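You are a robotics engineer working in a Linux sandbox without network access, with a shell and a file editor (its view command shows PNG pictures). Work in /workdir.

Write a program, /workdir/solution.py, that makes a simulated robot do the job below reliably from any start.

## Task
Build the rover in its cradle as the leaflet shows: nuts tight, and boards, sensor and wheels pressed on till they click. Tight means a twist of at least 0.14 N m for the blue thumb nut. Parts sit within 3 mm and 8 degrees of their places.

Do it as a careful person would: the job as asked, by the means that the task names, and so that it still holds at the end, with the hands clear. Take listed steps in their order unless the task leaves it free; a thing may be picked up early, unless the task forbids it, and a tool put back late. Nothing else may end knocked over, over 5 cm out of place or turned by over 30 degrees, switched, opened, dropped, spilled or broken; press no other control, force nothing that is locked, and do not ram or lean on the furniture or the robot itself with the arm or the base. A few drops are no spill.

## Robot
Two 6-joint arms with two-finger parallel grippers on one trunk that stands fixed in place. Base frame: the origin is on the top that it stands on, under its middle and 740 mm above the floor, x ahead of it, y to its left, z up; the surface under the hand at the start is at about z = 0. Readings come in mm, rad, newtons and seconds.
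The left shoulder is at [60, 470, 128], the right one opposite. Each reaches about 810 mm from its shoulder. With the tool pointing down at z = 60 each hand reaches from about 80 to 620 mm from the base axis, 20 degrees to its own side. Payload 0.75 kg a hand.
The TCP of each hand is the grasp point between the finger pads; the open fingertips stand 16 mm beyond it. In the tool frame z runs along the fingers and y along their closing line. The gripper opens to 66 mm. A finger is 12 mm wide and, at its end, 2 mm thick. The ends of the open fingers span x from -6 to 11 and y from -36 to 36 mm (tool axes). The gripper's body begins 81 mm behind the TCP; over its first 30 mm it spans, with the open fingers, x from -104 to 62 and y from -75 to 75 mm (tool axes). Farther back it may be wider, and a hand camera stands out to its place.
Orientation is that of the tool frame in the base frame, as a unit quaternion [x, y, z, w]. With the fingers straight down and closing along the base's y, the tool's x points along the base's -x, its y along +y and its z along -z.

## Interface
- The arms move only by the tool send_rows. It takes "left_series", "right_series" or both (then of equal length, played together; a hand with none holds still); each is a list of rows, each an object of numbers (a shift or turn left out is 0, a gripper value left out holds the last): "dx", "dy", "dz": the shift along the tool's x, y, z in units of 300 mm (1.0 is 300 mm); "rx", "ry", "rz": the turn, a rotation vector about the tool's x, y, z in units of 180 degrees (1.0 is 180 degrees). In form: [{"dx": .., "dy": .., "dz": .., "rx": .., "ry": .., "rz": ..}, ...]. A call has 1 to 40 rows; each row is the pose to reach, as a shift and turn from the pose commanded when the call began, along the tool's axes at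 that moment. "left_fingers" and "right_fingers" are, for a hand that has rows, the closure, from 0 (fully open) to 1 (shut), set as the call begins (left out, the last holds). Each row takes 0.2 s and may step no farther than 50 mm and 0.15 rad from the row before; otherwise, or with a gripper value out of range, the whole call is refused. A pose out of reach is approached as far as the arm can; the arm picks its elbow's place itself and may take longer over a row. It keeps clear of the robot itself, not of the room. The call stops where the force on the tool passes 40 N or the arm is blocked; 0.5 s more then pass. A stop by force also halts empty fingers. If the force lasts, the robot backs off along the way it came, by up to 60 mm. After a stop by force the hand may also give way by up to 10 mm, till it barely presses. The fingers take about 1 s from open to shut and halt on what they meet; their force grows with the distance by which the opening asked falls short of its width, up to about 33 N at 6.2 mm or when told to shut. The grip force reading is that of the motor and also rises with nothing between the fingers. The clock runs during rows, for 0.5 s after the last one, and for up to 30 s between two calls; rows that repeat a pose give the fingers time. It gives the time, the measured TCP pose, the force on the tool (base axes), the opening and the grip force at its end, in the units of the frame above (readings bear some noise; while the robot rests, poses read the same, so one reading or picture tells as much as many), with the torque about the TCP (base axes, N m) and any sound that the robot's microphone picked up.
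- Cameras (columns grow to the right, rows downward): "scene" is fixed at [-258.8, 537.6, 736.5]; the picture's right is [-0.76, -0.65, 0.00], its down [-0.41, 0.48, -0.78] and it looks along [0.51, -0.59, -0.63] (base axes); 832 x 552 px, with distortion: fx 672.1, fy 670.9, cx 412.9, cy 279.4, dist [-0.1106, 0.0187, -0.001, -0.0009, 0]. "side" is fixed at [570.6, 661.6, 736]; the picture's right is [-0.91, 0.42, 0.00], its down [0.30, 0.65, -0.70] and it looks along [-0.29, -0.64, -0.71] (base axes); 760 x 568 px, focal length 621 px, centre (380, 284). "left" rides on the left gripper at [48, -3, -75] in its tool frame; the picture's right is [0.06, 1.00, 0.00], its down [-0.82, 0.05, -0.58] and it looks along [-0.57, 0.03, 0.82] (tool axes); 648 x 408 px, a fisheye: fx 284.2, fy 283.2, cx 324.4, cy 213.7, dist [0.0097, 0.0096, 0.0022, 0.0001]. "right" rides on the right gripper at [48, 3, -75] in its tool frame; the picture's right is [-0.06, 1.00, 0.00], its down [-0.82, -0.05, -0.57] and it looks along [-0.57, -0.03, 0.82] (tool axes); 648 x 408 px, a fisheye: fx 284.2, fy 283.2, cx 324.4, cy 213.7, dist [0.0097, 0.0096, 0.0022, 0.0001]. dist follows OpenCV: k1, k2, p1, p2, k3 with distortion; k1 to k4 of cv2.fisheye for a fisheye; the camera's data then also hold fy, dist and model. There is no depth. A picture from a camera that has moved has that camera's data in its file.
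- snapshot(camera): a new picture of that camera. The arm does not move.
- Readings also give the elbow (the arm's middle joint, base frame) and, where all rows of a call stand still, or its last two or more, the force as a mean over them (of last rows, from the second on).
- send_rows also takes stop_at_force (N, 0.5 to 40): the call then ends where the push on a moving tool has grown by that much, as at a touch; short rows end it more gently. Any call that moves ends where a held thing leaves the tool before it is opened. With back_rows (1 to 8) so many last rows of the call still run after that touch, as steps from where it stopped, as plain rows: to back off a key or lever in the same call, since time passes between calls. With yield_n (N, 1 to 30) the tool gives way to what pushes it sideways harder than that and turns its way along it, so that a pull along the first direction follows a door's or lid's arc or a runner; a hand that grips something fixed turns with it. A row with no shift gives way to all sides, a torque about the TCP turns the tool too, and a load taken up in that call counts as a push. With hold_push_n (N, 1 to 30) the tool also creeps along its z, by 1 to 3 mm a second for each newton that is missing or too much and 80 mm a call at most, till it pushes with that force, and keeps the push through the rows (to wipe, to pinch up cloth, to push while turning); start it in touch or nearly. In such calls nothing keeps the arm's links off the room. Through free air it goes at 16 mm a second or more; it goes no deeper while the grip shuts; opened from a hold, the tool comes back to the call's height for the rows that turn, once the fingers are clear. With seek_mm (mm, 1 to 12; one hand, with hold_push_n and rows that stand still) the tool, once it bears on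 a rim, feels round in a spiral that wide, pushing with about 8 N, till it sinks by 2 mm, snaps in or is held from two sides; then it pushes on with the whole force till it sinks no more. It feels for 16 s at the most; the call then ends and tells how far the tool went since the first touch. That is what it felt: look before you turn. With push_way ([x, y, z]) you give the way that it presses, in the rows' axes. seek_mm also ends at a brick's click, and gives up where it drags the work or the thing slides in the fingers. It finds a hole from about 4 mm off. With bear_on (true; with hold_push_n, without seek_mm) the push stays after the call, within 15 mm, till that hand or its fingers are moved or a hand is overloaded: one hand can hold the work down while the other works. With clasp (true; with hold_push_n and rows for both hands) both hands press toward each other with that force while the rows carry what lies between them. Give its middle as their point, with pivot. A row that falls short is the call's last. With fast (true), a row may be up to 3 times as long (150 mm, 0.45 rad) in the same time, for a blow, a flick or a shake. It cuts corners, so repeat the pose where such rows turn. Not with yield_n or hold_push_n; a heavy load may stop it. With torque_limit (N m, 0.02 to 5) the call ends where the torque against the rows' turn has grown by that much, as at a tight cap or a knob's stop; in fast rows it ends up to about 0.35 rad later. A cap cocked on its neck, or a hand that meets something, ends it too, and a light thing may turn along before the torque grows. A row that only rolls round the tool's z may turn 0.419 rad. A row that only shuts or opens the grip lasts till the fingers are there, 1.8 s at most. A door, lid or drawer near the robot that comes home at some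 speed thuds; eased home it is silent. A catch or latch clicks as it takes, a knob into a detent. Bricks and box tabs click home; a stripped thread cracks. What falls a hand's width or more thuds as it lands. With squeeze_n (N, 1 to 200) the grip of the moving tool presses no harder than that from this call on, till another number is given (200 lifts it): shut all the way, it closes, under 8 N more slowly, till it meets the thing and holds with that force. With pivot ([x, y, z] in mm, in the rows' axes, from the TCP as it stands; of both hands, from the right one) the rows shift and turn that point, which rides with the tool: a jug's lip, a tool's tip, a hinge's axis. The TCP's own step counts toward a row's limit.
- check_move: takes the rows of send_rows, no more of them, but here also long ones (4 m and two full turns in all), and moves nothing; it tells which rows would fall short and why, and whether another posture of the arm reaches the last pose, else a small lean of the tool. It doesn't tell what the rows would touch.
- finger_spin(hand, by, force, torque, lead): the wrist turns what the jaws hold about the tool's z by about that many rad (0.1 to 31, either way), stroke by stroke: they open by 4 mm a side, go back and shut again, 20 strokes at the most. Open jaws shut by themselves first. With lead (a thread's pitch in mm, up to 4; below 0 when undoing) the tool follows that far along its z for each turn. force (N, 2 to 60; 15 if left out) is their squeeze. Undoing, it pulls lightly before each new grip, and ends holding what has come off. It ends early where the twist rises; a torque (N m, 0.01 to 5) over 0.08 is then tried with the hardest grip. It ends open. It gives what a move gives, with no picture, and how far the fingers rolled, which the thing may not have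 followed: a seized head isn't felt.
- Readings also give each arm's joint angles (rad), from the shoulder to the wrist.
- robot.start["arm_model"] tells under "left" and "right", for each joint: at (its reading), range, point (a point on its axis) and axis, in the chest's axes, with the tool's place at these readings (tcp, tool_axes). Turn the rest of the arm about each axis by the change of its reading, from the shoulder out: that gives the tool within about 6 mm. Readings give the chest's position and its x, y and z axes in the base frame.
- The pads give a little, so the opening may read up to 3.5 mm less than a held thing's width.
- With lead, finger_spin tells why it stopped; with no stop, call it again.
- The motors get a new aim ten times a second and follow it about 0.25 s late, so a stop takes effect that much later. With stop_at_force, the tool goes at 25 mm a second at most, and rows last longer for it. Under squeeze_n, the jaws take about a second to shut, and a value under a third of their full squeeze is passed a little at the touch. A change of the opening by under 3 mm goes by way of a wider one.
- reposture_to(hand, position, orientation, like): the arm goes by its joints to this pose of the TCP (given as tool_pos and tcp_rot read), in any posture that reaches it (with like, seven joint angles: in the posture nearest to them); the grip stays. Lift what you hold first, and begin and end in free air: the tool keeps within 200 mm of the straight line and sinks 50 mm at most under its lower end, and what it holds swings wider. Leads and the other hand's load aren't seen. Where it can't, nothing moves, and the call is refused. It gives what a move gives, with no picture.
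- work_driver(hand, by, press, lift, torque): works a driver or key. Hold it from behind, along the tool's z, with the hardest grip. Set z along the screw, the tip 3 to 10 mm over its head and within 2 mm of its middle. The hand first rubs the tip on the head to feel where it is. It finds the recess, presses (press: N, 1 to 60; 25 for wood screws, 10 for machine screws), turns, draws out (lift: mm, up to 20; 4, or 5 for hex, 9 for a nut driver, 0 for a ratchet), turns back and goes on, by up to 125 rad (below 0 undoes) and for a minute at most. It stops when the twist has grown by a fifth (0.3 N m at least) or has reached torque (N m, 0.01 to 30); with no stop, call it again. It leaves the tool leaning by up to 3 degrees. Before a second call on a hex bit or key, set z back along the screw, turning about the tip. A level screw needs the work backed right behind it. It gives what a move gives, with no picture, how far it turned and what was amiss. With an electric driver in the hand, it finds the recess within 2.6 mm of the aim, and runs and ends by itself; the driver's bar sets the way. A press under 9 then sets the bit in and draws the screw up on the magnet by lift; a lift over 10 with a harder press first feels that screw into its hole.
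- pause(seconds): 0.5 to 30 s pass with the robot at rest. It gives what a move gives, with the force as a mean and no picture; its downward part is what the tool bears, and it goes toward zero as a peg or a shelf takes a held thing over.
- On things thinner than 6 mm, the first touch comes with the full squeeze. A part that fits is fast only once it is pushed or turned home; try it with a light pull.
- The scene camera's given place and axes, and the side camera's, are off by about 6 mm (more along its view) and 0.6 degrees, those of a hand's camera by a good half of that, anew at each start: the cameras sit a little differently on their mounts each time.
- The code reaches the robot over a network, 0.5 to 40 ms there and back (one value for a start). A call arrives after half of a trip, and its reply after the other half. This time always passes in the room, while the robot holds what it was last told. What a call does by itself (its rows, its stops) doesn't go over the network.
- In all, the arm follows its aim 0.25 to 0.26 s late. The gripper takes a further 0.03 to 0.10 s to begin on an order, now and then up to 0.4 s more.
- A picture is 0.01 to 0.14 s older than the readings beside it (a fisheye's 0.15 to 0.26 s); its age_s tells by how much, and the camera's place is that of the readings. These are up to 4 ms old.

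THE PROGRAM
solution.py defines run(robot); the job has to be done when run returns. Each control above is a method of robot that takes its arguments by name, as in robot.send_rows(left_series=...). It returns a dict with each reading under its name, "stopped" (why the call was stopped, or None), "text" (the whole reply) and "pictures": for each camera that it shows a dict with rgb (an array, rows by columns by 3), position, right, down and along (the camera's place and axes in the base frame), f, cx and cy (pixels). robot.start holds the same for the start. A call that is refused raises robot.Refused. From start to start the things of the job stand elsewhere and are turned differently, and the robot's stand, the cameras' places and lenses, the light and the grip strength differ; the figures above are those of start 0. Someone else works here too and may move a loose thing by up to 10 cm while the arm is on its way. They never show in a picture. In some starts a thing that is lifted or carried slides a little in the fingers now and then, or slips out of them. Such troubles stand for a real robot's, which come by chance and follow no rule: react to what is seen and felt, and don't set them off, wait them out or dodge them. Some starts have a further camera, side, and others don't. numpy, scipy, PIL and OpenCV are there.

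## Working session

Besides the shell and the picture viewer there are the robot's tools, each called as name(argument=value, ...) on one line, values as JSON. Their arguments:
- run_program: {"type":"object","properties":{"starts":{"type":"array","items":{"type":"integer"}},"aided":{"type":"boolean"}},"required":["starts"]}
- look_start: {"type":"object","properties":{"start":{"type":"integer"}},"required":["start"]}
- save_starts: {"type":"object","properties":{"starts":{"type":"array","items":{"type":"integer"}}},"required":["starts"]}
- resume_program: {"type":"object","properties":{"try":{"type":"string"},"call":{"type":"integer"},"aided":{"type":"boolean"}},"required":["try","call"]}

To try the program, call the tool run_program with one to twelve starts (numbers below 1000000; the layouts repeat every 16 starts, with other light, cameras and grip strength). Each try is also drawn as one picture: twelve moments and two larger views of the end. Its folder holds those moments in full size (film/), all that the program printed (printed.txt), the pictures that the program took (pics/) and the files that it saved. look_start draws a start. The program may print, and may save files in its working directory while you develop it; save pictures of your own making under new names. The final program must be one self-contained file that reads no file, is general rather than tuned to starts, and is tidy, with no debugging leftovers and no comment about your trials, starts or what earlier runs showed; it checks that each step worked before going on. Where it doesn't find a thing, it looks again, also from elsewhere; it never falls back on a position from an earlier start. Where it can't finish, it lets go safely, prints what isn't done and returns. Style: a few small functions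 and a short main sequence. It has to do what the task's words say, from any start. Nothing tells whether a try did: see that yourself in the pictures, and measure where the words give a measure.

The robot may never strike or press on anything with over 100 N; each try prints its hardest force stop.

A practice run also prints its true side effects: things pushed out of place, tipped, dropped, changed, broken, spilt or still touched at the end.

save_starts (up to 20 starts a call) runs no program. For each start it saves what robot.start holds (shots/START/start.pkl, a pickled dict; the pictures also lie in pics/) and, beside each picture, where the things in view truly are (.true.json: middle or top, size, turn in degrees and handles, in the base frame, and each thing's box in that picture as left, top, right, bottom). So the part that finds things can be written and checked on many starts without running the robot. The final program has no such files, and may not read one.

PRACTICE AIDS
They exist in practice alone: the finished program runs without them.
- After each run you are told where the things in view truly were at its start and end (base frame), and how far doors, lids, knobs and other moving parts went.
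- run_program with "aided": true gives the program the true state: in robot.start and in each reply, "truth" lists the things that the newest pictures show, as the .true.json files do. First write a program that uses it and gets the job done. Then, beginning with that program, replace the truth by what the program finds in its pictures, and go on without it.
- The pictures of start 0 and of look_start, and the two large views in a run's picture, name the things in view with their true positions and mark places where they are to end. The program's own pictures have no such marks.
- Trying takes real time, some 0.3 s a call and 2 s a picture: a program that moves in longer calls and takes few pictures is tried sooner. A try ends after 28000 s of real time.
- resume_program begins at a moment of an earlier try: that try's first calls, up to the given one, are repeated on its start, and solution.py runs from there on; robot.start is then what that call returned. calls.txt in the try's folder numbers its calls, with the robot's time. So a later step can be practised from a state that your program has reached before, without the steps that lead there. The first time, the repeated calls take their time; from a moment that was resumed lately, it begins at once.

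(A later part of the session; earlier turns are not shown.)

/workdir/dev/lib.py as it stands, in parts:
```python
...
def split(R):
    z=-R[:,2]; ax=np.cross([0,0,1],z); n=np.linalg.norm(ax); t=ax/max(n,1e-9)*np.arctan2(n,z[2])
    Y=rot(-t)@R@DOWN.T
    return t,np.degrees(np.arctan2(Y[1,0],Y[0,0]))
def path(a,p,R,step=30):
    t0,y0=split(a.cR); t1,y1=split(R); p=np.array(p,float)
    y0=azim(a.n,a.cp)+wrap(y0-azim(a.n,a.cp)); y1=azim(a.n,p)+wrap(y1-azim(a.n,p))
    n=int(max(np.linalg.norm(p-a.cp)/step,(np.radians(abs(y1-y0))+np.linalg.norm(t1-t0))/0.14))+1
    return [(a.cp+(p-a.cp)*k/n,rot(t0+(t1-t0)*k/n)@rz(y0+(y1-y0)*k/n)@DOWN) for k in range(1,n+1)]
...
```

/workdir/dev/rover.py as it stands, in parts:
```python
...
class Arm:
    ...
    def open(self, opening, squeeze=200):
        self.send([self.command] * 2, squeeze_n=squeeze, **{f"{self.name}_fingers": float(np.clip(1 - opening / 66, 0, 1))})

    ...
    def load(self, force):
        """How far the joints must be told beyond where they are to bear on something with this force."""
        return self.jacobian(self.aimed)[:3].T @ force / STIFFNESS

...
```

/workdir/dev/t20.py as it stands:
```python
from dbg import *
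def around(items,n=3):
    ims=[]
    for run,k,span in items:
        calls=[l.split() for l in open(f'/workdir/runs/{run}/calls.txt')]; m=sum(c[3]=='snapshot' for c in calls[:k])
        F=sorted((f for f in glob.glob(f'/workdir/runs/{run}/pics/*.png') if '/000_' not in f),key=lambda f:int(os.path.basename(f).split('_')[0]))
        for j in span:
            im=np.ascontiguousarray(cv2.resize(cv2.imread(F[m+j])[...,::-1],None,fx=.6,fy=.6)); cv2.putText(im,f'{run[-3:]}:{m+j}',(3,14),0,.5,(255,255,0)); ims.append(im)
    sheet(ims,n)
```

run_program(starts=[134,135,136,137,142,145,150,151,152,153,154,155])

```text
start 134: the program ran to its end; ended at 1696 s after 989 calls; force stops 0; side effects: none; picture: runs/078_start134/film.png
truly, at the start (base frame, mm): gear motor middle [233.0, 175.0, 11.0], turned 176.0 degrees; spacer sleeve middle [89.0, 80.0, 11.0], turned 86.0 degrees; gear motor middle [281.0, -225.0, 11.0], turned 8.0 degrees; spacer sleeve middle [366.0, 122.0, 11.0], turned 143.0 degrees; battery pack middle [72.0, 270.0, 9.0], turned -113.0 degrees; rover deck middle [320.0, 379.0, 17.0], turned 50.0 degrees; rover wheel middle [340.0, 235.0, 27.0], turned 0.0 degrees; blue thumb nut middle [187.0, -297.0, 7.0], turned -127.0 degrees; rover wheel middle [340.0, -155.0, 27.0], turned 0.0 degrees; blue thumb nut middle [298.0, 163.0, 7.0], turned 170.0 degrees; rover controller board middle [103.0, -139.0, 5.0], turned -162.0 degrees; motor shield middle [202.0, -152.0, 10.0], turned -57.0 degrees; distance sensor middle [391.0, -249.0, 14.0], turned 24.0 degrees; rover chassis middle [288.0, 40.0, 45.0], turned -90.0 degrees; rover leaflet middle [533.0, 53.0, 133.0], turned -87.0 degrees
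truly, at the end (base frame, mm): gear motor middle [327.0, 89.0, 45.0], turned 91.0 degrees; spacer sleeve middle [241.0, 41.0, 45.0], turned 24.0 degrees; gear motor middle [326.0, -10.0, 45.0], turned 89.0 degrees; spacer sleeve middle [358.0, 39.0, 45.0], turned -51.0 degrees; battery pack middle [300.0, 40.0, 43.0], turned -90.0 degrees; rover deck middle [300.0, 39.0, 63.0], turned -90.0 degrees; rover wheel middle [348.0, 108.0, 45.0], turned 3.0 degrees; blue thumb nut middle [358.0, 40.0, 68.0], turned 118.0 degrees; rover wheel middle [348.0, -28.0, 45.0], turned 1.0 degrees; blue thumb nut middle [242.0, 40.0, 68.0], turned 88.0 degrees; rover controller board middle [301.0, 39.0, 71.0], turned -90.0 degrees; motor shield middle [300.0, 39.0, 80.0], turned -90.0 degrees; distance sensor middle [216.0, 40.0, 48.0], turned -91.0 degrees; rover chassis middle [288.0, 40.0, 45.0], turned -90.0 degrees; rover leaflet middle [533.0, 53.0, 133.0], turned -87.0 degrees
The rover is built.

start 135: the program ran to its end; ended at 1726 s after 1033 calls; force stops 0; side effects: none; picture: runs/078_start135/film.png
truly, at the start (base frame, mm): gear motor middle [155.0, 204.0, 11.0], turned 145.0 degrees; spacer sleeve middle [448.0, -151.0, 11.0], turned -23.0 degrees; gear motor middle [171.0, -225.0, 11.0], turned 26.0 degrees; spacer sleeve middle [267.0, 116.0, 11.0], turned -162.0 degrees; battery pack middle [184.0, -132.0, 9.0], turned 158.0 degrees; rover deck middle [330.0, 371.0, 13.0], turned -36.0 degrees; rover wheel middle [340.0, 185.0, 27.0], turned 0.0 degrees; blue thumb nut middle [165.0, 64.0, 7.0], turned -28.0 degrees; rover wheel middle [340.0, -205.0, 27.0], turned 0.0 degrees; blue thumb nut middle [273.0, -147.0, 7.0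], turned -144.0 degrees; rover controller board middle [-11.0, -283.0, 5.0], turned 25.0 degrees; motor shield middle [348.0, -345.0, 10.0], turned -42.0 degrees; distance sensor middle [436.0, 29.0, 14.0], turned 148.0 degrees; rover chassis middle [289.0, -10.0, 45.0], turned -90.0 degrees; rover leaflet middle [585.0, -53.0, 133.0], turned -93.0 degrees
truly, at the end (base frame, mm): gear motor middle [327.0, 39.0, 45.0], turned 91.0 degrees; spacer sleeve middle [358.0, -10.0, 45.0], turned -36.0 degrees; gear motor middle [327.0, -59.0, 45.0], turned 89.0 degrees; spacer sleeve middle [242.0, -10.0, 45.0], turned -135.0 degrees; battery pack middle [300.0, -10.0, 43.0], turned 90.0 degrees; rover deck middle [299.0, -10.0, 63.0], turned -90.0 degrees; rover wheel middle [348.0, 58.0, 45.0], turned 2.0 degrees; blue thumb nut middle [358.0, -10.0, 68.0], turned -77.0 degrees; rover wheel middle [348.0, -78.0, 45.0], turned 1.0 degrees; blue thumb nut middle [242.0, -10.0, 68.0], turned -153.0 degrees; rover controller board middle [300.0, -10.0, 71.0], turned -90.0 degrees; motor shield middle [299.0, -10.0, 80.0], turned -90.0 degrees; distance sensor middle [216.0, -10.0, 48.0], turned -89.0 degrees; rover chassis middle [289.0, -10.0, 45.0], turned -90.0 degrees
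The rover is built.

start 136: the program ran to its end; ended at 1586 s after 946 calls; force stops 0; side effects: none; picture: runs/078_start136/film.png
truly, at the start (base frame, mm): gear motor middle [167.0, 69.0, 11.0], turned -154.0 degrees; spacer sleeve middle [296.0, 99.0, 11.0], turned -51.0 degrees; gear motor middle [198.0, -262.0, 11.0], turned 28.0 degrees; spacer sleeve middle [485.0, 156.0, 11.0], turned 125.0 degrees; battery pack middle [118.0, 150.0, 9.0], turned 87.0 degrees; rover deck middle [353.0, 237.0, 20.0], turned -174.0 degrees; rover wheel middle [390.0, 135.0, 27.0], turned 0.0 degrees; blue thumb nut middle [171.0, -71.0, 7.0], turned -143.0 degrees; rover wheel middle [390.0, -255.0, 27.0], turned 0.0 degrees; blue thumb nut middle [319.0, -268.0, 7.0], turned -96.0 degrees; rover controller board middle [284.0, -449.0, 5.0], turned 6.0 degrees; motor shield middle [415.0, -412.0, 10.0], turned -62.0 degrees; distance sensor middle [252.0, -346.0, 14.0], turned 1.0 degrees; rover chassis middle [339.0, -60.0, 45.0], turned -90.0 degrees; rover leaflet middle [619.0, -109.0, 133.0], turned -93.0 degrees
truly, at the end (base frame, mm): gear motor middle [376.0, -10.0, 45.0], turned 92.0 degrees; spacer sleeve middle [408.0, -59.0, 45.0], turned -5.0 degrees; gear motor middle [377.0, -109.0, 45.0], turned 89.0 degrees; spacer sleeve middle [292.0, -60.0, 45.0], turned 113.0 degrees; battery pack middle [350.0, -59.0, 43.0], turned -89.0 degrees; rover deck middle [350.0, -60.0, 63.0], turned -90.0 degrees; rover wheel middle [397.0, 9.0, 45.0], turned 4.0 degrees; blue thumb nut middle [408.0, -59.0, 68.0], turned -118.0 degrees; rover wheel middle [399.0, -127.0, 45.0], turned 2.0 degrees; blue thumb nut middle [292.0,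 -60.0, 68.0], turned -162.0 degrees; rover controller board middle [351.0, -60.0, 71.0], turned -90.0 degrees; motor shield middle [350.0, -60.0, 80.0], turned -90.0 degrees; distance sensor middle [266.0, -60.0, 48.0], turned -90.0 degrees; rover chassis middle [338.0, -60.0, 45.0], turned -89.0 degrees
The rover is built.

start 137: the program ran to its end; ended at 1624 s after 957 calls; force stops 0; side effects: none; picture: runs/078_start137/film.png
truly, at the start (base frame, mm): gear motor middle [199.0, 142.0, 11.0], turned 146.0 degrees; spacer sleeve middle [501.0, -16.0, 11.0], turned 154.0 degrees; gear motor middle [258.0, -139.0, 11.0], turned 34.0 degrees; spacer sleeve middle [296.0, 317.0, 11.0], turned 36.0 degrees; battery pack middle [97.0, -24.0, 9.0], turned -7.0 degrees; rover deck middle [469.0, 296.0, 16.0], turned -19.0 degrees; rover wheel middle [390.0, 185.0, 27.0], turned 0.0 degrees; blue thumb nut middle [285.0, -222.0, 7.0], turned 109.0 degrees; rover wheel middle [390.0, -205.0, 27.0], turned 0.0 degrees; blue thumb nut middle [345.0, 126.0, 7.0], turned -65.0 degrees; rover controller board middle [304.0, -418.0, 5.0], turned 142.0 degrees; motor shield middle [351.0, -289.0, 10.0], turned -22.0 degrees; distance sensor middle [503.0, -210.0, 14.0], turned 129.0 degrees; rover chassis middle [339.0, -10.0, 45.0], turned -90.0 degrees; rover leaflet middle [641.0, -13.0, 133.0], turned -90.0 degrees
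truly, at the end (base frame, mm): gear motor middle [377.0, 39.0, 45.0], turned 90.0 degrees; spacer sleeve middle [291.0, -10.0, 45.0], turned 76.0 degrees; gear motor middle [377.0, -60.0, 45.0], turned 89.0 degrees; spacer sleeve middle [408.0, -11.0, 45.0], turned 6.0 degrees; battery pack middle [349.0, -10.0, 43.0], turned -90.0 degrees; rover deck middle [350.0, -11.0, 63.0], turned -90.0 degrees; rover wheel middle [398.0, 58.0, 45.0], turned 2.0 degrees; blue thumb nut middle [292.0, -10.0, 68.0], turned -166.0 degrees; rover wheel middle [398.0, -78.0, 45.0], turned 1.0 degrees; blue thumb nut middle [408.0, -10.0, 68.0], turned -149.0 degrees; rover controller board middle [351.0, -11.0, 71.0], turned -90.0 degrees; motor shield middle [350.0, -11.0, 80.0], turned -90.0 degrees; distance sensor middle [266.0, -10.0, 48.0], turned -90.0 degrees
The left motor: it is not where it was.
The rover is built.

start 142: the program ran to its end; ended at 1943 s after 1147 calls; force stops 0; side effects: none; picture: runs/078_start142/film.png
truly, at the start (base frame, mm): gear motor middle [281.0, 181.0, 11.0], turned 169.0 degrees; spacer sleeve middle [474.0, 92.0, 11.0], turned -45.0 degrees; gear motor middle [265.0, -167.0, 11.0], turned -26.0 degrees; spacer sleeve middle [454.0, -148.0, 11.0], turned 49.0 degrees; battery pack middle [390.0, 132.0, 9.0], turned -101.0 degrees; rover deck middle [285.0, 306.0, 7.0], turned 18.0 degrees; rover wheel middle [390.0, 185.0, 27.0], turned 0.0 degrees; blue thumb nut middle [322.0, -257.0, 7.0], turned 114.0 degrees; rover wheel middle [390.0, -205.0, 27.0], turned 0.0 degrees; blue thumb nut middle [157.0, -28.0, 7.0], turned 164.0 degrees; rover controller board middle [296.0, -379.0, 5.0], turned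 141.0 degrees; motor shield middle [149.0, -301.0, 10.0], turned -23.0 degrees; distance sensor middle [477.0, -95.0, 14.0], turned 46.0 degrees; rover chassis middle [339.0, -10.0, 45.0], turned -90.0 degrees; rover leaflet middle [647.0, -15.0, 133.0], turned -95.0 degrees
truly, at the end (base frame, mm): gear motor middle [377.0, 39.0, 45.0], turned 90.0 degrees; spacer sleeve middle [407.0, -11.0, 45.0], turned -14.0 degrees; gear motor middle [377.0, -60.0, 45.0], turned 89.0 degrees; spacer sleeve middle [292.0, -10.0, 45.0], turned -100.0 degrees; battery pack middle [350.0, -11.0, 43.0], turned 90.0 degrees; rover deck middle [349.0, -11.0, 63.0], turned -90.0 degrees; rover wheel middle [398.0, 58.0, 45.0], turned 2.0 degrees; blue thumb nut middle [408.0, -10.0, 68.0], turned 106.0 degrees; rover wheel middle [398.0, -78.0, 45.0], turned 1.0 degrees; blue thumb nut middle [292.0, -10.0, 68.0], turned -152.0 degrees; rover controller board middle [350.0, -11.0, 71.0], turned -90.0 degrees; motor shield middle [349.0, -11.0, 80.0], turned -90.0 degrees; distance sensor middle [266.0, -10.0, 48.0], turned -90.0 degrees
The rover is built.

start 145: the program ran to its end; ended at 1608 s after 947 calls; force stops 0; side effects: none; picture: runs/078_start145/film.png
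truly, at the start (base frame, mm): gear motor middle [172.0, 85.0, 11.0], turned -145.0 degrees; spacer sleeve middle [196.0, -79.0, 11.0], turned -45.0 degrees; gear motor middle [157.0, -192.0, 11.0], turned 9.0 degrees; spacer sleeve middle [483.0, 79.0, 11.0], turned -44.0 degrees; battery pack middle [91.0, 8.0, 9.0], turned 155.0 degrees; rover deck middle [382.0, 359.0, 10.0], turned -126.0 degrees; rover wheel middle [390.0, 185.0, 27.0], turned 0.0 degrees; blue thumb nut middle [580.0, -146.0, 7.0], turned -177.0 degrees; rover wheel middle [390.0, -205.0, 27.0], turned 0.0 degrees; blue thumb nut middle [416.0, 89.0, 7.0], turned -123.0 degrees; rover controller board middle [183.0, -296.0, 5.0], turned 17.0 degrees; motor shield middle [400.0, -117.0, 10.0], turned -163.0 degrees; distance sensor middle [459.0, 165.0, 14.0], turned 106.0 degrees; rover chassis middle [339.0, -10.0, 45.0], turned -90.0 degrees; rover leaflet middle [656.0, 113.0, 133.0], turned -90.0 degrees
truly, at the end (base frame, mm): gear motor middle [377.0, 39.0, 45.0], turned 91.0 degrees; spacer sleeve middle [292.0, -9.0, 45.0], turned 8.0 degrees; gear motor middle [376.0, -59.0, 45.0], turned 89.0 degrees; spacer sleeve middle [407.0, -10.0, 45.0], turned -44.0 degrees; battery pack middle [349.0, -10.0, 43.0], turned -90.0 degrees; rover deck middle [350.0, -11.0, 63.0], turned -90.0 degrees; rover wheel middle [398.0, 58.0, 45.0], turned 3.0 degrees; blue thumb nut middle [408.0, -10.0, 68.0], turned 104.0 degrees; rover wheel middle [398.0, -78.0, 45.0], turned 1.0 degrees; blue thumb nut middle [292.0, -10.0, 68.0], turned -162.0 degrees; rover controller board middle [350.0, -11.0, 71.0], turned -90.0 degrees; motor shield middle [350.0, -11.0, 80.0], turned -90.0 degrees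; distance sensor middle [266.0, -10.0, 48.0], turned -90.0 degrees; rover chassis middle [338.0, -10.0, 45.0], turned -90.0 degrees
The rover is built.

start 150: the program ran to its end; ended at 1753 s after 1055 calls; force stops 0; side effects: none; picture: runs/078_start150/film.png
truly, at the start (base frame, mm): gear motor middle [233.0, 174.0, 11.0], turned 176.0 degrees; spacer sleeve middle [89.0, 80.0, 11.0], turned 85.0 degrees; gear motor middle [281.0, -225.0, 11.0], turned 8.0 degrees; spacer sleeve middle [366.0, 122.0, 11.0], turned 143.0 degrees; battery pack middle [72.0, 270.0, 9.0], turned -113.0 degrees; rover deck middle [320.0, 379.0, 17.0], turned 50.0 degrees; rover wheel middle [340.0, 235.0, 27.0], turned 0.0 degrees; blue thumb nut middle [187.0, -298.0, 7.0], turned -127.0 degrees; rover wheel middle [340.0, -155.0, 27.0], turned 0.0 degrees; blue thumb nut middle [298.0, 163.0, 7.0], turned 170.0 degrees; rover controller board middle [103.0, -139.0, 5.0], turned -162.0 degrees; motor shield middle [202.0, -152.0, 10.0], turned -57.0 degrees; distance sensor middle [391.0, -249.0, 14.0], turned 24.0 degrees; rover chassis middle [289.0, 40.0, 45.0], turned -90.0 degrees; rover leaflet middle [533.0, 53.0, 133.0], turned -87.0 degrees
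truly, at the end (base frame, mm): gear motor middle [327.0, 89.0, 45.0], turned 91.0 degrees; spacer sleeve middle [357.0, 40.0, 45.0], turned -68.0 degrees; gear motor middle [326.0, -10.0, 45.0], turned 89.0 degrees; spacer sleeve middle [242.0, 40.0, 45.0], turned 70.0 degrees; battery pack middle [299.0, 39.0, 43.0], turned -90.0 degrees; rover deck middle [299.0, 39.0, 63.0], turned -90.0 degrees; rover wheel middle [348.0, 107.0, 45.0], turned 3.0 degrees; blue thumb nut middle [358.0, 39.0, 68.0], turned 121.0 degrees; rover wheel middle [348.0, -29.0, 45.0], turned 1.0 degrees; blue thumb nut middle [242.0, 40.0, 68.0], turned 117.0 degrees; rover controller board middle [300.0, 39.0, 71.0], turned -90.0 degrees; motor shield middle [299.0, 39.0, 80.0], turned -90.0 degrees; distance sensor middle [216.0, 40.0, 48.0], turned -90.0 degrees; rover chassis middle [288.0, 40.0, 45.0], turned -90.0 degrees
The rover is built.

start 151: the program ran to its end; ended at 1742 s after 1087 calls; force stops 0; side effects: none; picture: runs/078_start151/film.png
truly, at the start (base frame, mm): gear motor middle [155.0, 204.0, 11.0], turned 145.0 degrees; spacer sleeve middle [448.0, -151.0, 11.0], turned -23.0 degrees; gear motor middle [171.0, -225.0, 11.0], turned 26.0 degrees; spacer sleeve middle [267.0, 116.0, 11.0], turned -162.0 degrees; battery pack middle [184.0, -132.0, 9.0], turned 158.0 degrees; rover deck middle [330.0, 371.0, 13.0], turned -36.0 degrees; rover wheel middle [340.0, 185.0, 27.0], turned 0.0 degrees; blue thumb nut middle [165.0, 64.0, 7.0], turned -28.0 degrees; rover wheel middle [340.0, -205.0, 27.0], turned 0.0 degrees; blue thumb nut middle [273.0, -147.0, 7.0], turned -144.0 degrees; rover controller board middle [-11.0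, -283.0, 5.0], turned 25.0 degrees; motor shield middle [348.0, -345.0, 10.0], turned -42.0 degrees; distance sensor middle [436.0, 29.0, 14.0], turned 148.0 degrees; rover chassis middle [289.0, -10.0, 45.0], turned -90.0 degrees; rover leaflet middle [585.0, -53.0, 133.0], turned -93.0 degrees
truly, at the end (base frame, mm): gear motor middle [328.0, 39.0, 45.0], turned 91.0 degrees; spacer sleeve middle [358.0, -11.0, 45.0], turned -23.0 degrees; gear motor middle [326.0, -60.0, 45.0], turned 88.0 degrees; spacer sleeve middle [242.0, -10.0, 45.0], turned -122.0 degrees; battery pack middle [300.0, -10.0, 43.0], turned 89.0 degrees; rover deck middle [300.0, -11.0, 63.0], turned -91.0 degrees; rover wheel middle [349.0, 57.0, 45.0], turned 2.0 degrees; blue thumb nut middle [358.0, -11.0, 68.0], turned -73.0 degrees; rover wheel middle [347.0, -79.0, 45.0], turned 0.0 degrees; blue thumb nut middle [242.0, -10.0, 68.0], turned 130.0 degrees; rover controller board middle [301.0, -11.0, 71.0], turned -91.0 degrees; motor shield middle [300.0, -11.0, 80.0], turned -91.0 degrees; distance sensor middle [216.0, -9.0, 48.0], turned -91.0 degrees; rover chassis middle [288.0, -10.0, 45.0], turned -91.0 degrees
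The battery: it is not where it was.
The rover is built.

start 152: the program ran to its end; ended at 1686 s after 1007 calls; force stops 0; side effects: none; picture: runs/078_start152/film.png
truly, at the start (base frame, mm): gear motor middle [167.0, 69.0, 11.0], turned -154.0 degrees; spacer sleeve middle [296.0, 99.0, 11.0], turned -51.0 degrees; gear motor middle [198.0, -262.0, 11.0], turned 28.0 degrees; spacer sleeve middle [485.0, 156.0, 11.0], turned 125.0 degrees; battery pack middle [118.0, 150.0, 9.0], turned 87.0 degrees; rover deck middle [353.0, 237.0, 20.0], turned -174.0 degrees; rover wheel middle [390.0, 135.0, 27.0], turned 0.0 degrees; blue thumb nut middle [171.0, -71.0, 7.0], turned -143.0 degrees; rover wheel middle [390.0, -255.0, 27.0], turned 0.0 degrees; blue thumb nut middle [319.0, -268.0, 7.0], turned -96.0 degrees; rover controller board middle [284.0, -449.0, 5.0], turned 6.0 degrees; motor shield middle [415.0, -412.0, 10.0], turned -62.0 degrees; distance sensor middle [252.0, -346.0, 14.0], turned 1.0 degrees; rover chassis middle [339.0, -60.0, 45.0], turned -90.0 degrees; rover leaflet middle [619.0, -109.0, 133.0], turned -93.0 degrees
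truly, at the end (base frame, mm): gear motor middle [376.0, -10.0, 45.0], turned 93.0 degrees; spacer sleeve middle [407.0, -60.0, 45.0], turned -51.0 degrees; gear motor middle [377.0, -109.0, 45.0], turned 89.0 degrees; spacer sleeve middle [292.0, -60.0, 45.0], turned 111.0 degrees; battery pack middle [349.0, -60.0, 43.0], turned -89.0 degrees; rover deck middle [350.0, -60.0, 63.0], turned -90.0 degrees; rover wheel middle [397.0, 9.0, 45.0], turned 3.0 degrees; blue thumb nut middle [408.0, -59.0, 68.0], turned -146.0 degrees; rover wheel middle [398.0, -127.0, 45.0], turned 1.0 degrees; blue thumb nut middle [292.0, -60.0, 68.0], turned -78.0 degrees; rover controller board middle [351.0, -60.0, 71.0], turned -90.0 degrees; motor shield middle [350.0, -60.0, 80.0], turned -90.0 degrees; distance sensor middle [266.0, -60.0, 48.0], turned -90.0 degrees; rover chassis middle [338.0, -60.0, 45.0], turned -90.0 degrees
The battery: the left arm was stopped.
The rover is built.

start 153: the program ran to its end; ended at 1660 s after 1004 calls; force stops 0; side effects: none; picture: runs/078_start153/film.png
truly, at the start (base frame, mm): gear motor middle [199.0, 142.0, 11.0], turned 146.0 degrees; spacer sleeve middle [501.0, -16.0, 11.0], turned 154.0 degrees; gear motor middle [258.0, -139.0, 11.0], turned 34.0 degrees; spacer sleeve middle [296.0, 317.0, 11.0], turned 36.0 degrees; battery pack middle [97.0, -24.0, 9.0], turned -7.0 degrees; rover deck middle [469.0, 296.0, 16.0], turned -19.0 degrees; rover wheel middle [390.0, 185.0, 27.0], turned 0.0 degrees; blue thumb nut middle [285.0, -222.0, 7.0], turned 109.0 degrees; rover wheel middle [390.0, -205.0, 27.0], turned 0.0 degrees; blue thumb nut middle [345.0, 126.0, 7.0], turned -65.0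 degrees; rover controller board middle [304.0, -418.0, 5.0], turned 142.0 degrees; motor shield middle [351.0, -289.0, 10.0], turned -22.0 degrees; distance sensor middle [503.0, -210.0, 14.0], turned 129.0 degrees; rover chassis middle [339.0, -10.0, 45.0], turned -90.0 degrees; rover leaflet middle [641.0, -13.0, 133.0], turned -90.0 degrees
truly, at the end (base frame, mm): gear motor middle [377.0, 39.0, 45.0], turned 91.0 degrees; spacer sleeve middle [292.0, -10.0, 45.0], turned 76.0 degrees; gear motor middle [376.0, -59.0, 45.0], turned 89.0 degrees; spacer sleeve middle [408.0, -10.0, 45.0], turned -24.0 degrees; battery pack middle [350.0, -10.0, 43.0], turned -90.0 degrees; rover deck middle [349.0, -10.0, 63.0], turned -90.0 degrees; rover wheel middle [398.0, 58.0, 45.0], turned 3.0 degrees; blue thumb nut middle [292.0, -10.0, 68.0], turned 44.0 degrees; rover wheel middle [398.0, -78.0, 45.0], turned 1.0 degrees; blue thumb nut middle [408.0, -10.0, 68.0], turned -161.0 degrees; rover controller board middle [350.0, -10.0, 71.0], turned -90.0 degrees; motor shield middle [349.0, -10.0, 80.0], turned -90.0 degrees; distance sensor middle [266.0, -10.0, 48.0], turned -91.0 degrees
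The rover is built.

start 154: the program ran to its end; ended at 1807 s after 1048 calls; force stops 0; side effects: none; picture: runs/078_start154/film.png
truly, at the start (base frame, mm): gear motor middle [154.0, 191.0, 11.0], turned -172.0 degrees; spacer sleeve middle [324.0, -43.0, 11.0], turned 175.0 degrees; gear motor middle [29.0, -201.0, 11.0], turned -10.0 degrees; spacer sleeve middle [39.0, 239.0, 11.0], turned 104.0 degrees; battery pack middle [-12.0, 108.0, 9.0], turned 17.0 degrees; rover deck middle [270.0, 341.0, 15.0], turned -27.0 degrees; rover wheel middle [240.0, 185.0, 27.0], turned 0.0 degrees; blue thumb nut middle [328.0, 141.0, 7.0], turned -57.0 degrees; rover wheel middle [240.0, -205.0, 27.0], turned 0.0 degrees; blue thumb nut middle [201.0, 136.0, 7.0], turned 162.0 degrees; rover controller board middle [16.0, -321.0, 5.0], turned -23.0 degrees; motor shield middle [145.0, -289.0, 10.0], turned -81.0 degrees; distance sensor middle [312.0, -332.0, 14.0], turned -127.0 degrees; rover chassis middle [189.0, -10.0, 45.0], turned -90.0 degrees; rover leaflet middle [478.0, 35.0, 133.0], turned -86.0 degrees
truly, at the end (base frame, mm): gear motor middle [227.0, 40.0, 45.0], turned 91.0 degrees; spacer sleeve middle [142.0, -9.0, 45.0], turned -20.0 degrees; gear motor middle [226.0, -59.0, 45.0], turned 89.0 degrees; spacer sleeve middle [257.0, -10.0, 45.0], turned -46.0 degrees; battery pack middle [200.0, -10.0, 43.0], turned 90.0 degrees; rover deck middle [200.0, -10.0, 63.0], turned -90.0 degrees; rover wheel middle [248.0, 58.0, 45.0], turned 3.0 degrees; blue thumb nut middle [142.0, -9.0, 68.0], turned 85.0 degrees; rover wheel middle [248.0, -78.0, 45.0], turned 1.0 degrees; blue thumb nut middle [258.0, -10.0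, 68.0], turned -45.0 degrees; rover controller board middle [201.0, -10.0, 71.0], turned -90.0 degrees; motor shield middle [200.0, -10.0, 80.0], turned -90.0 degrees; distance sensor middle [116.0, -9.0, 48.0], turned -90.0 degrees; rover leaflet middle [478.0, 35.0, 133.0], turned -86.0 degrees
The battery: the left arm was stopped.
The shield: it is not where it was.
The rover is built.

start 155: the program ran to its end; ended at 1724 s after 1054 calls; force stops 0; side effects: none; picture: runs/078_start155/film.png
truly, at the start (base frame, mm): gear motor middle [77.0, 247.0, 11.0], turned 166.0 degrees; spacer sleeve middle [20.0, 170.0, 11.0], turned 71.0 degrees; gear motor middle [49.0, -83.0, 11.0], turned -6.0 degrees; spacer sleeve middle [348.0, 171.0, 11.0], turned 27.0 degrees; battery pack middle [31.0, 310.0, 9.0], turned 79.0 degrees; rover deck middle [222.0, 399.0, 15.0], turned 150.0 degrees; rover wheel middle [240.0, 235.0, 27.0], turned 0.0 degrees; blue thumb nut middle [259.0, 137.0, 7.0], turned 112.0 degrees; rover wheel middle [240.0, -155.0, 27.0], turned 0.0 degrees; blue thumb nut middle [269.0, -204.0, 7.0], turned 11.0 degrees; rover controller board middle [-53.0, -254.0, 5.0], turned 28.0 degrees; motor shield middle [283.0, -335.0, 10.0], turned 32.0 degrees; distance sensor middle [297.0, -78.0, 14.0], turned -129.0 degrees; rover leaflet middle [495.0, -11.0, 133.0], turned -91.0 degrees; rover chassis middle [188.0, 40.0, 45.0], turned -90.0 degrees
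truly, at the end (base frame, mm): gear motor middle [226.0, 90.0, 45.0], turned 92.0 degrees; spacer sleeve middle [258.0, 41.0, 45.0], turned 144.0 degrees; gear motor middle [227.0, -9.0, 45.0], turned 89.0 degrees; spacer sleeve middle [141.0, 41.0, 45.0], turned 99.0 degrees; battery pack middle [200.0, 40.0, 43.0], turned -90.0 degrees; rover deck middle [199.0, 40.0, 63.0], turned -90.0 degrees; rover wheel middle [248.0, 109.0, 45.0], turned 2.0 degrees; blue thumb nut middle [142.0, 40.0, 68.0], turned 94.0 degrees; rover wheel middle [248.0, -27.0, 45.0], turned 173.0 degrees; blue thumb nut middle [258.0, 41.0, 68.0], turned -82.0 degrees; rover controller board middle [200.0, 40.0, 71.0], turned -90.0 degrees; motor shield middle [199.0, 40.0, 80.0], turned -90.0 degrees; distance sensor middle [116.0, 40.0, 48.0], turned -90.0 degrees; rover chassis middle [188.0, 40.0, 45.0], turned -90.0 degrees
The rear sleeve: it is not where it was.
The sensor: it is not where it was.
The rover is built.
```

```bash
cd /workdir/dev; grep -A12 "right wheel" ../runs/072_start123/log.txt | grep -v truth | cut -c1-140 | head -20; grep "right wheel" ../runs/071_start107/log.txt | cut -c1-140; grep reposture ../runs/078_start15[24]/calls.txt; python3 - <<'E'
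from t20 import *
for run in ('072_start123','071_start107'):
    L=load(run); last=None
    for i,l in enumerate(L):
        t=[{k:(v if not hasattr(v,'tolist') else v.tolist()) for k,v in t.items() if k in('centre','yaw','tilt','size')} for t in (l['truth'] or []) if 'wheel' in t['name'] and t['centre'][1]<20]
        if t and t!=last: print(run,i,t); last=t
print([k for k in L[-1]['truth'][0]])
F=sorted((f for f in glob.glob('/workdir/runs/078_start155/pics/*.png') if '/000_' not in f),key=lambda f:int(os.path.basename(f).split('_')[0]))
print([os.path.basename(f) for f in F[-22:]])
E
ls ../runs/078_start155/film
```

```text
946/195 right wheel right 6.46 9.88 0 [239.9 -143.4 25.5] [-0.0 -90.0 -0.0]
951/197 pick [-0.4 1.0 0.4 -0.3 0.4 0.0] [-0.4 0.0 -0.1 -0.0 0.1 0.1]
953/197 closed [-0.1 0.6 0.2 0.5 -0.2 0.0] 54.20 32.70
954/197 SAVE t=1599
956/198 miss [-2.5 0.5 21.8 -0.4 0.0 0.2] 0.94 0.67 [0.7 -0.0 -0.1 -0.0 -0.1 -0.1]
958/199 miss [-0.1 1.3 13.1 0.2 0.0 -0.1] 0.95 0.63 [0.7 -0.0 -0.1 -0.0 -0.1 -0.1]
960/200 miss [-0.2 0.0 10.4 0.1 -0.1 0.1] 0.94 0.62 [0.7 -0.0 -0.1 -0.0 -0.1 -0.1]
961/200 dipped
962/201 miss [-0.6 0.2 4.3 0.5 1.4 0.0] 0.90 0.61 [0.6 -0.0 -0.1 0.0 -0.3 -0.1]
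  ! 965 send_rows {'heard': 'snap'}
967/201 SAVE done t=1620
970/201 left wheel left 6.20 9.47 0 [237.5 225.5 25.1] [-0.0 -90.0 -0.0]
975/203 pick [0.7 -0.7 -0.3 0.2 0.8 0.3] [-0.2 0.5 -0.4 0.2 0.1 0.2]
984/199 right wheel right 6.45 9.89 0 [239.4 -144.3 25.6] [-0.0 -90.0 -0.0]
../runs/078_start152/calls.txt:1 0.8 s reposture_to
../runs/078_start152/calls.txt:4 4.5 s reposture_to
../runs/078_start152/calls.txt:154 300.3 s reposture_to
../runs/078_start152/calls.txt:1004 1679.0 s reposture_to
../runs/078_start154/calls.txt:1 0.8 s reposture_to
../runs/078_start154/calls.txt:4 5.8 s reposture_to
../runs/078_start154/calls.txt:157 316.1 s reposture_to
../runs/078_start154/calls.txt:948 1623.7 s reposture_to
../runs/078_start154/calls.txt:1045 1799.8 s reposture_to
072_start123 0 [{'centre': [240.0, -155.0, 27.0], 'size': [56.0, 56.0, 20.0], 'yaw': 0.0, 'tilt': 90}]
072_start123 198 [{'centre': [250.0, -50.0, 48.0], 'size': [56.0, 56.0, 20.0], 'yaw': -177.0, 'tilt': 90}]
072_start123 199 [{'centre': [251.0, -41.0, 46.0], 'size': [56.0, 56.0, 20.0], 'yaw': -175.0, 'tilt': 90}]
072_start123 200 [{'centre': [249.0, -38.0, 46.0], 'size': [56.0, 56.0, 20.0], 'yaw': -172.0, 'tilt': 90}]
072_start123 201 [{'centre': [250.0, -32.0, 46.0], 'size': [56.0, 56.0, 20.0], 'yaw': 162.0, 'tilt': 91}]
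072_start123 202 [{'centre': [247.0, -29.0, 45.0], 'size': [56.0, 56.0, 20.0], 'yaw': 172.0, 'tilt': 90}]
071_start107 0 [{'centre': [240.0, -155.0, 27.0], 'size': [56.0, 56.0, 20.0], 'yaw': 0.0, 'tilt': 90}]
071_start107 202 [{'centre': [247.0, -50.0, 47.0], 'size': [56.0, 56.0, 20.0], 'yaw': 2.0, 'tilt': 91}]
071_start107 203 [{'centre': [248.0, -42.0, 46.0], 'size': [56.0, 56.0, 20.0], 'yaw': -1.0, 'tilt': 90}]
071_start107 204 [{'centre': [249.0, -32.0, 47.0], 'size': [56.0, 56.0, 20.0], 'yaw': 11.0, 'tilt': 92}]
071_start107 205 [{'centre': [247.0, -29.0, 45.0], 'size': [56.0, 56.0, 20.0], 'yaw': 0.0, 'tilt': 90}]
071_start107 209 [{'centre': [247.0, -29.0, 45.0], 'size': [56.0, 56.0, 20.0], 'yaw': 1.0, 'tilt': 90}]
['name', 'centre', 'size', 'yaw', 'tilt', 'foot_top_z']
['1036_right.png', '1041_right.png', '1043_right.png', '1045_right.png', '1047_right.png', '1051_right.png', '1061_right.png', '1063_right.png', '1065_right.png', '1070_right.png', '1073_right.png', '1075_right.png', '1077_right.png', '1079_right.png', '1090_left.png', '1092_left.png', '1094_left.png', '1099_left.png', '1101_left.png', '1103_left.png', '1105_left.png', '1107_left.png']
00_0s.png
01_53s.png
02_105s.png
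03_183s.png
04_261s.png
05_405s.png
06_571s.png
07_830s.png
08_971s.png
09_1198s.png
10_1405s.png
11_1724s.png
```

View /workdir/runs/078_start155/film.png

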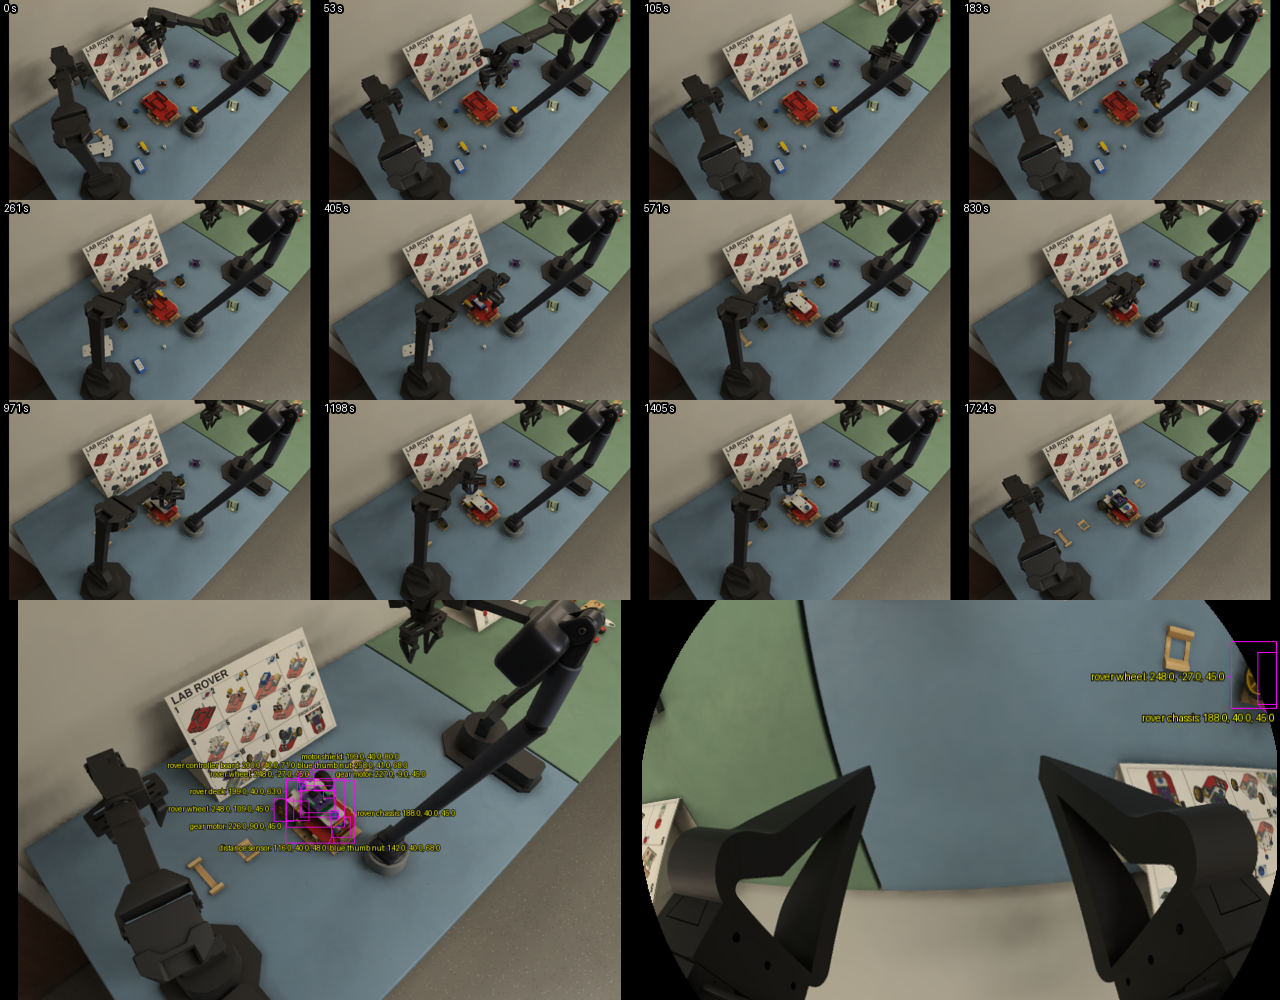

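```bash
cd /workdir/dev; python3 - <<'E'
from t20 import *
calls=[l.split() for l in open('/workdir/runs/078_start155/calls.txt')]
around([('078_start155',len(calls),(-15,-12,-9)),('078_start152',154,(-1,0,1)),('078_start154',157,(-1,0,1))])
for n in (1061,1065,1070,1073,1079):
    d=json.load(open(f'/workdir/runs/078_start155/pics/{n}_right.json')); print(n,np.round(d['position']),np.round(d['right'],2))
E
```

```text
1061 [ 246. -109.  171.] [ 0.99 -0.14 -0.01]
1065 [ 248. -111.  128.] [ 0.99 -0.13 -0.01]
1070 [278.  -8. 130.] [ 0.96 -0.11 -0.27]
1073 [278.   1. 129.] [ 0.96 -0.11 -0.27]
1079 [279.  11. 130.] [ 0.96 -0.11 -0.27]
```

View /workdir/dev/m.png

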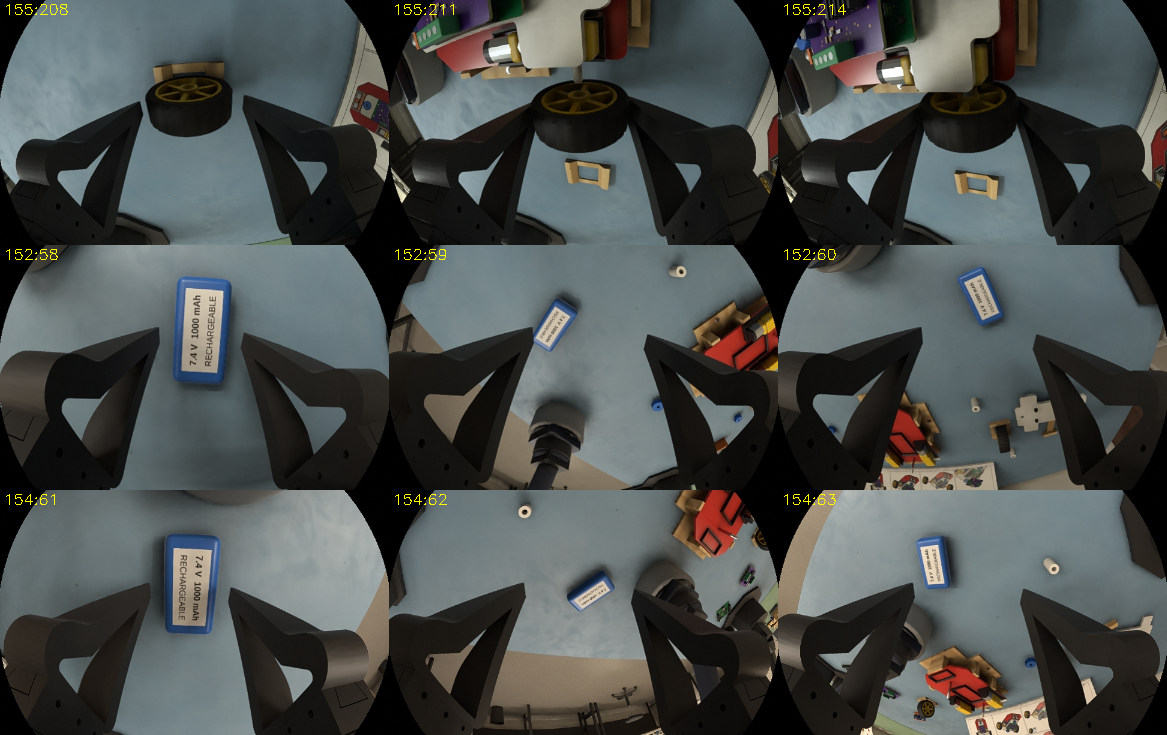

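```bash
cd /workdir; cmp solution.py runs/078_start155/solution.py && cmp solution.py runs/077_start124/solution.py && echo "same file as tested"; grep -n -i -E "import |start [0-9]|trial|debug|truth|pickle" solution.py; sed -n 149,154p runs/078_start152/calls.txt | tr '\n' ';'; echo; sed -n 152,157p runs/078_start154/calls.txt | tr '\n' ';'; echo; grep -l "not where it was" runs/07[78]_start*/printed.txt | wc -l; grep -l "rover is built" runs/07[78]_start*/printed.txt | wc -l
```

```text
same file as tested
2:from contextlib import suppress
3:from dataclasses import dataclass
4:from functools import cached_property, lru_cache
5:from itertools import chain, combinations, islice, product, takewhile
7:import cv2
8:import numpy as np
9:from scipy.optimize import least_squares
10:from scipy.spatial.transform import Rotation
149 291.1 s snapshot;150 293.4 s send_rows;151 294.5 s send_rows;152 297.2 s send_rows;153 299.5 s send_rows;154 300.3 s reposture_to;
152 307.2 s snapshot;153 309.4 s send_rows;154 310.6 s send_rows;155 313.3 s send_rows;156 315.3 s send_rows;157 316.1 s reposture_to;
11
24
```

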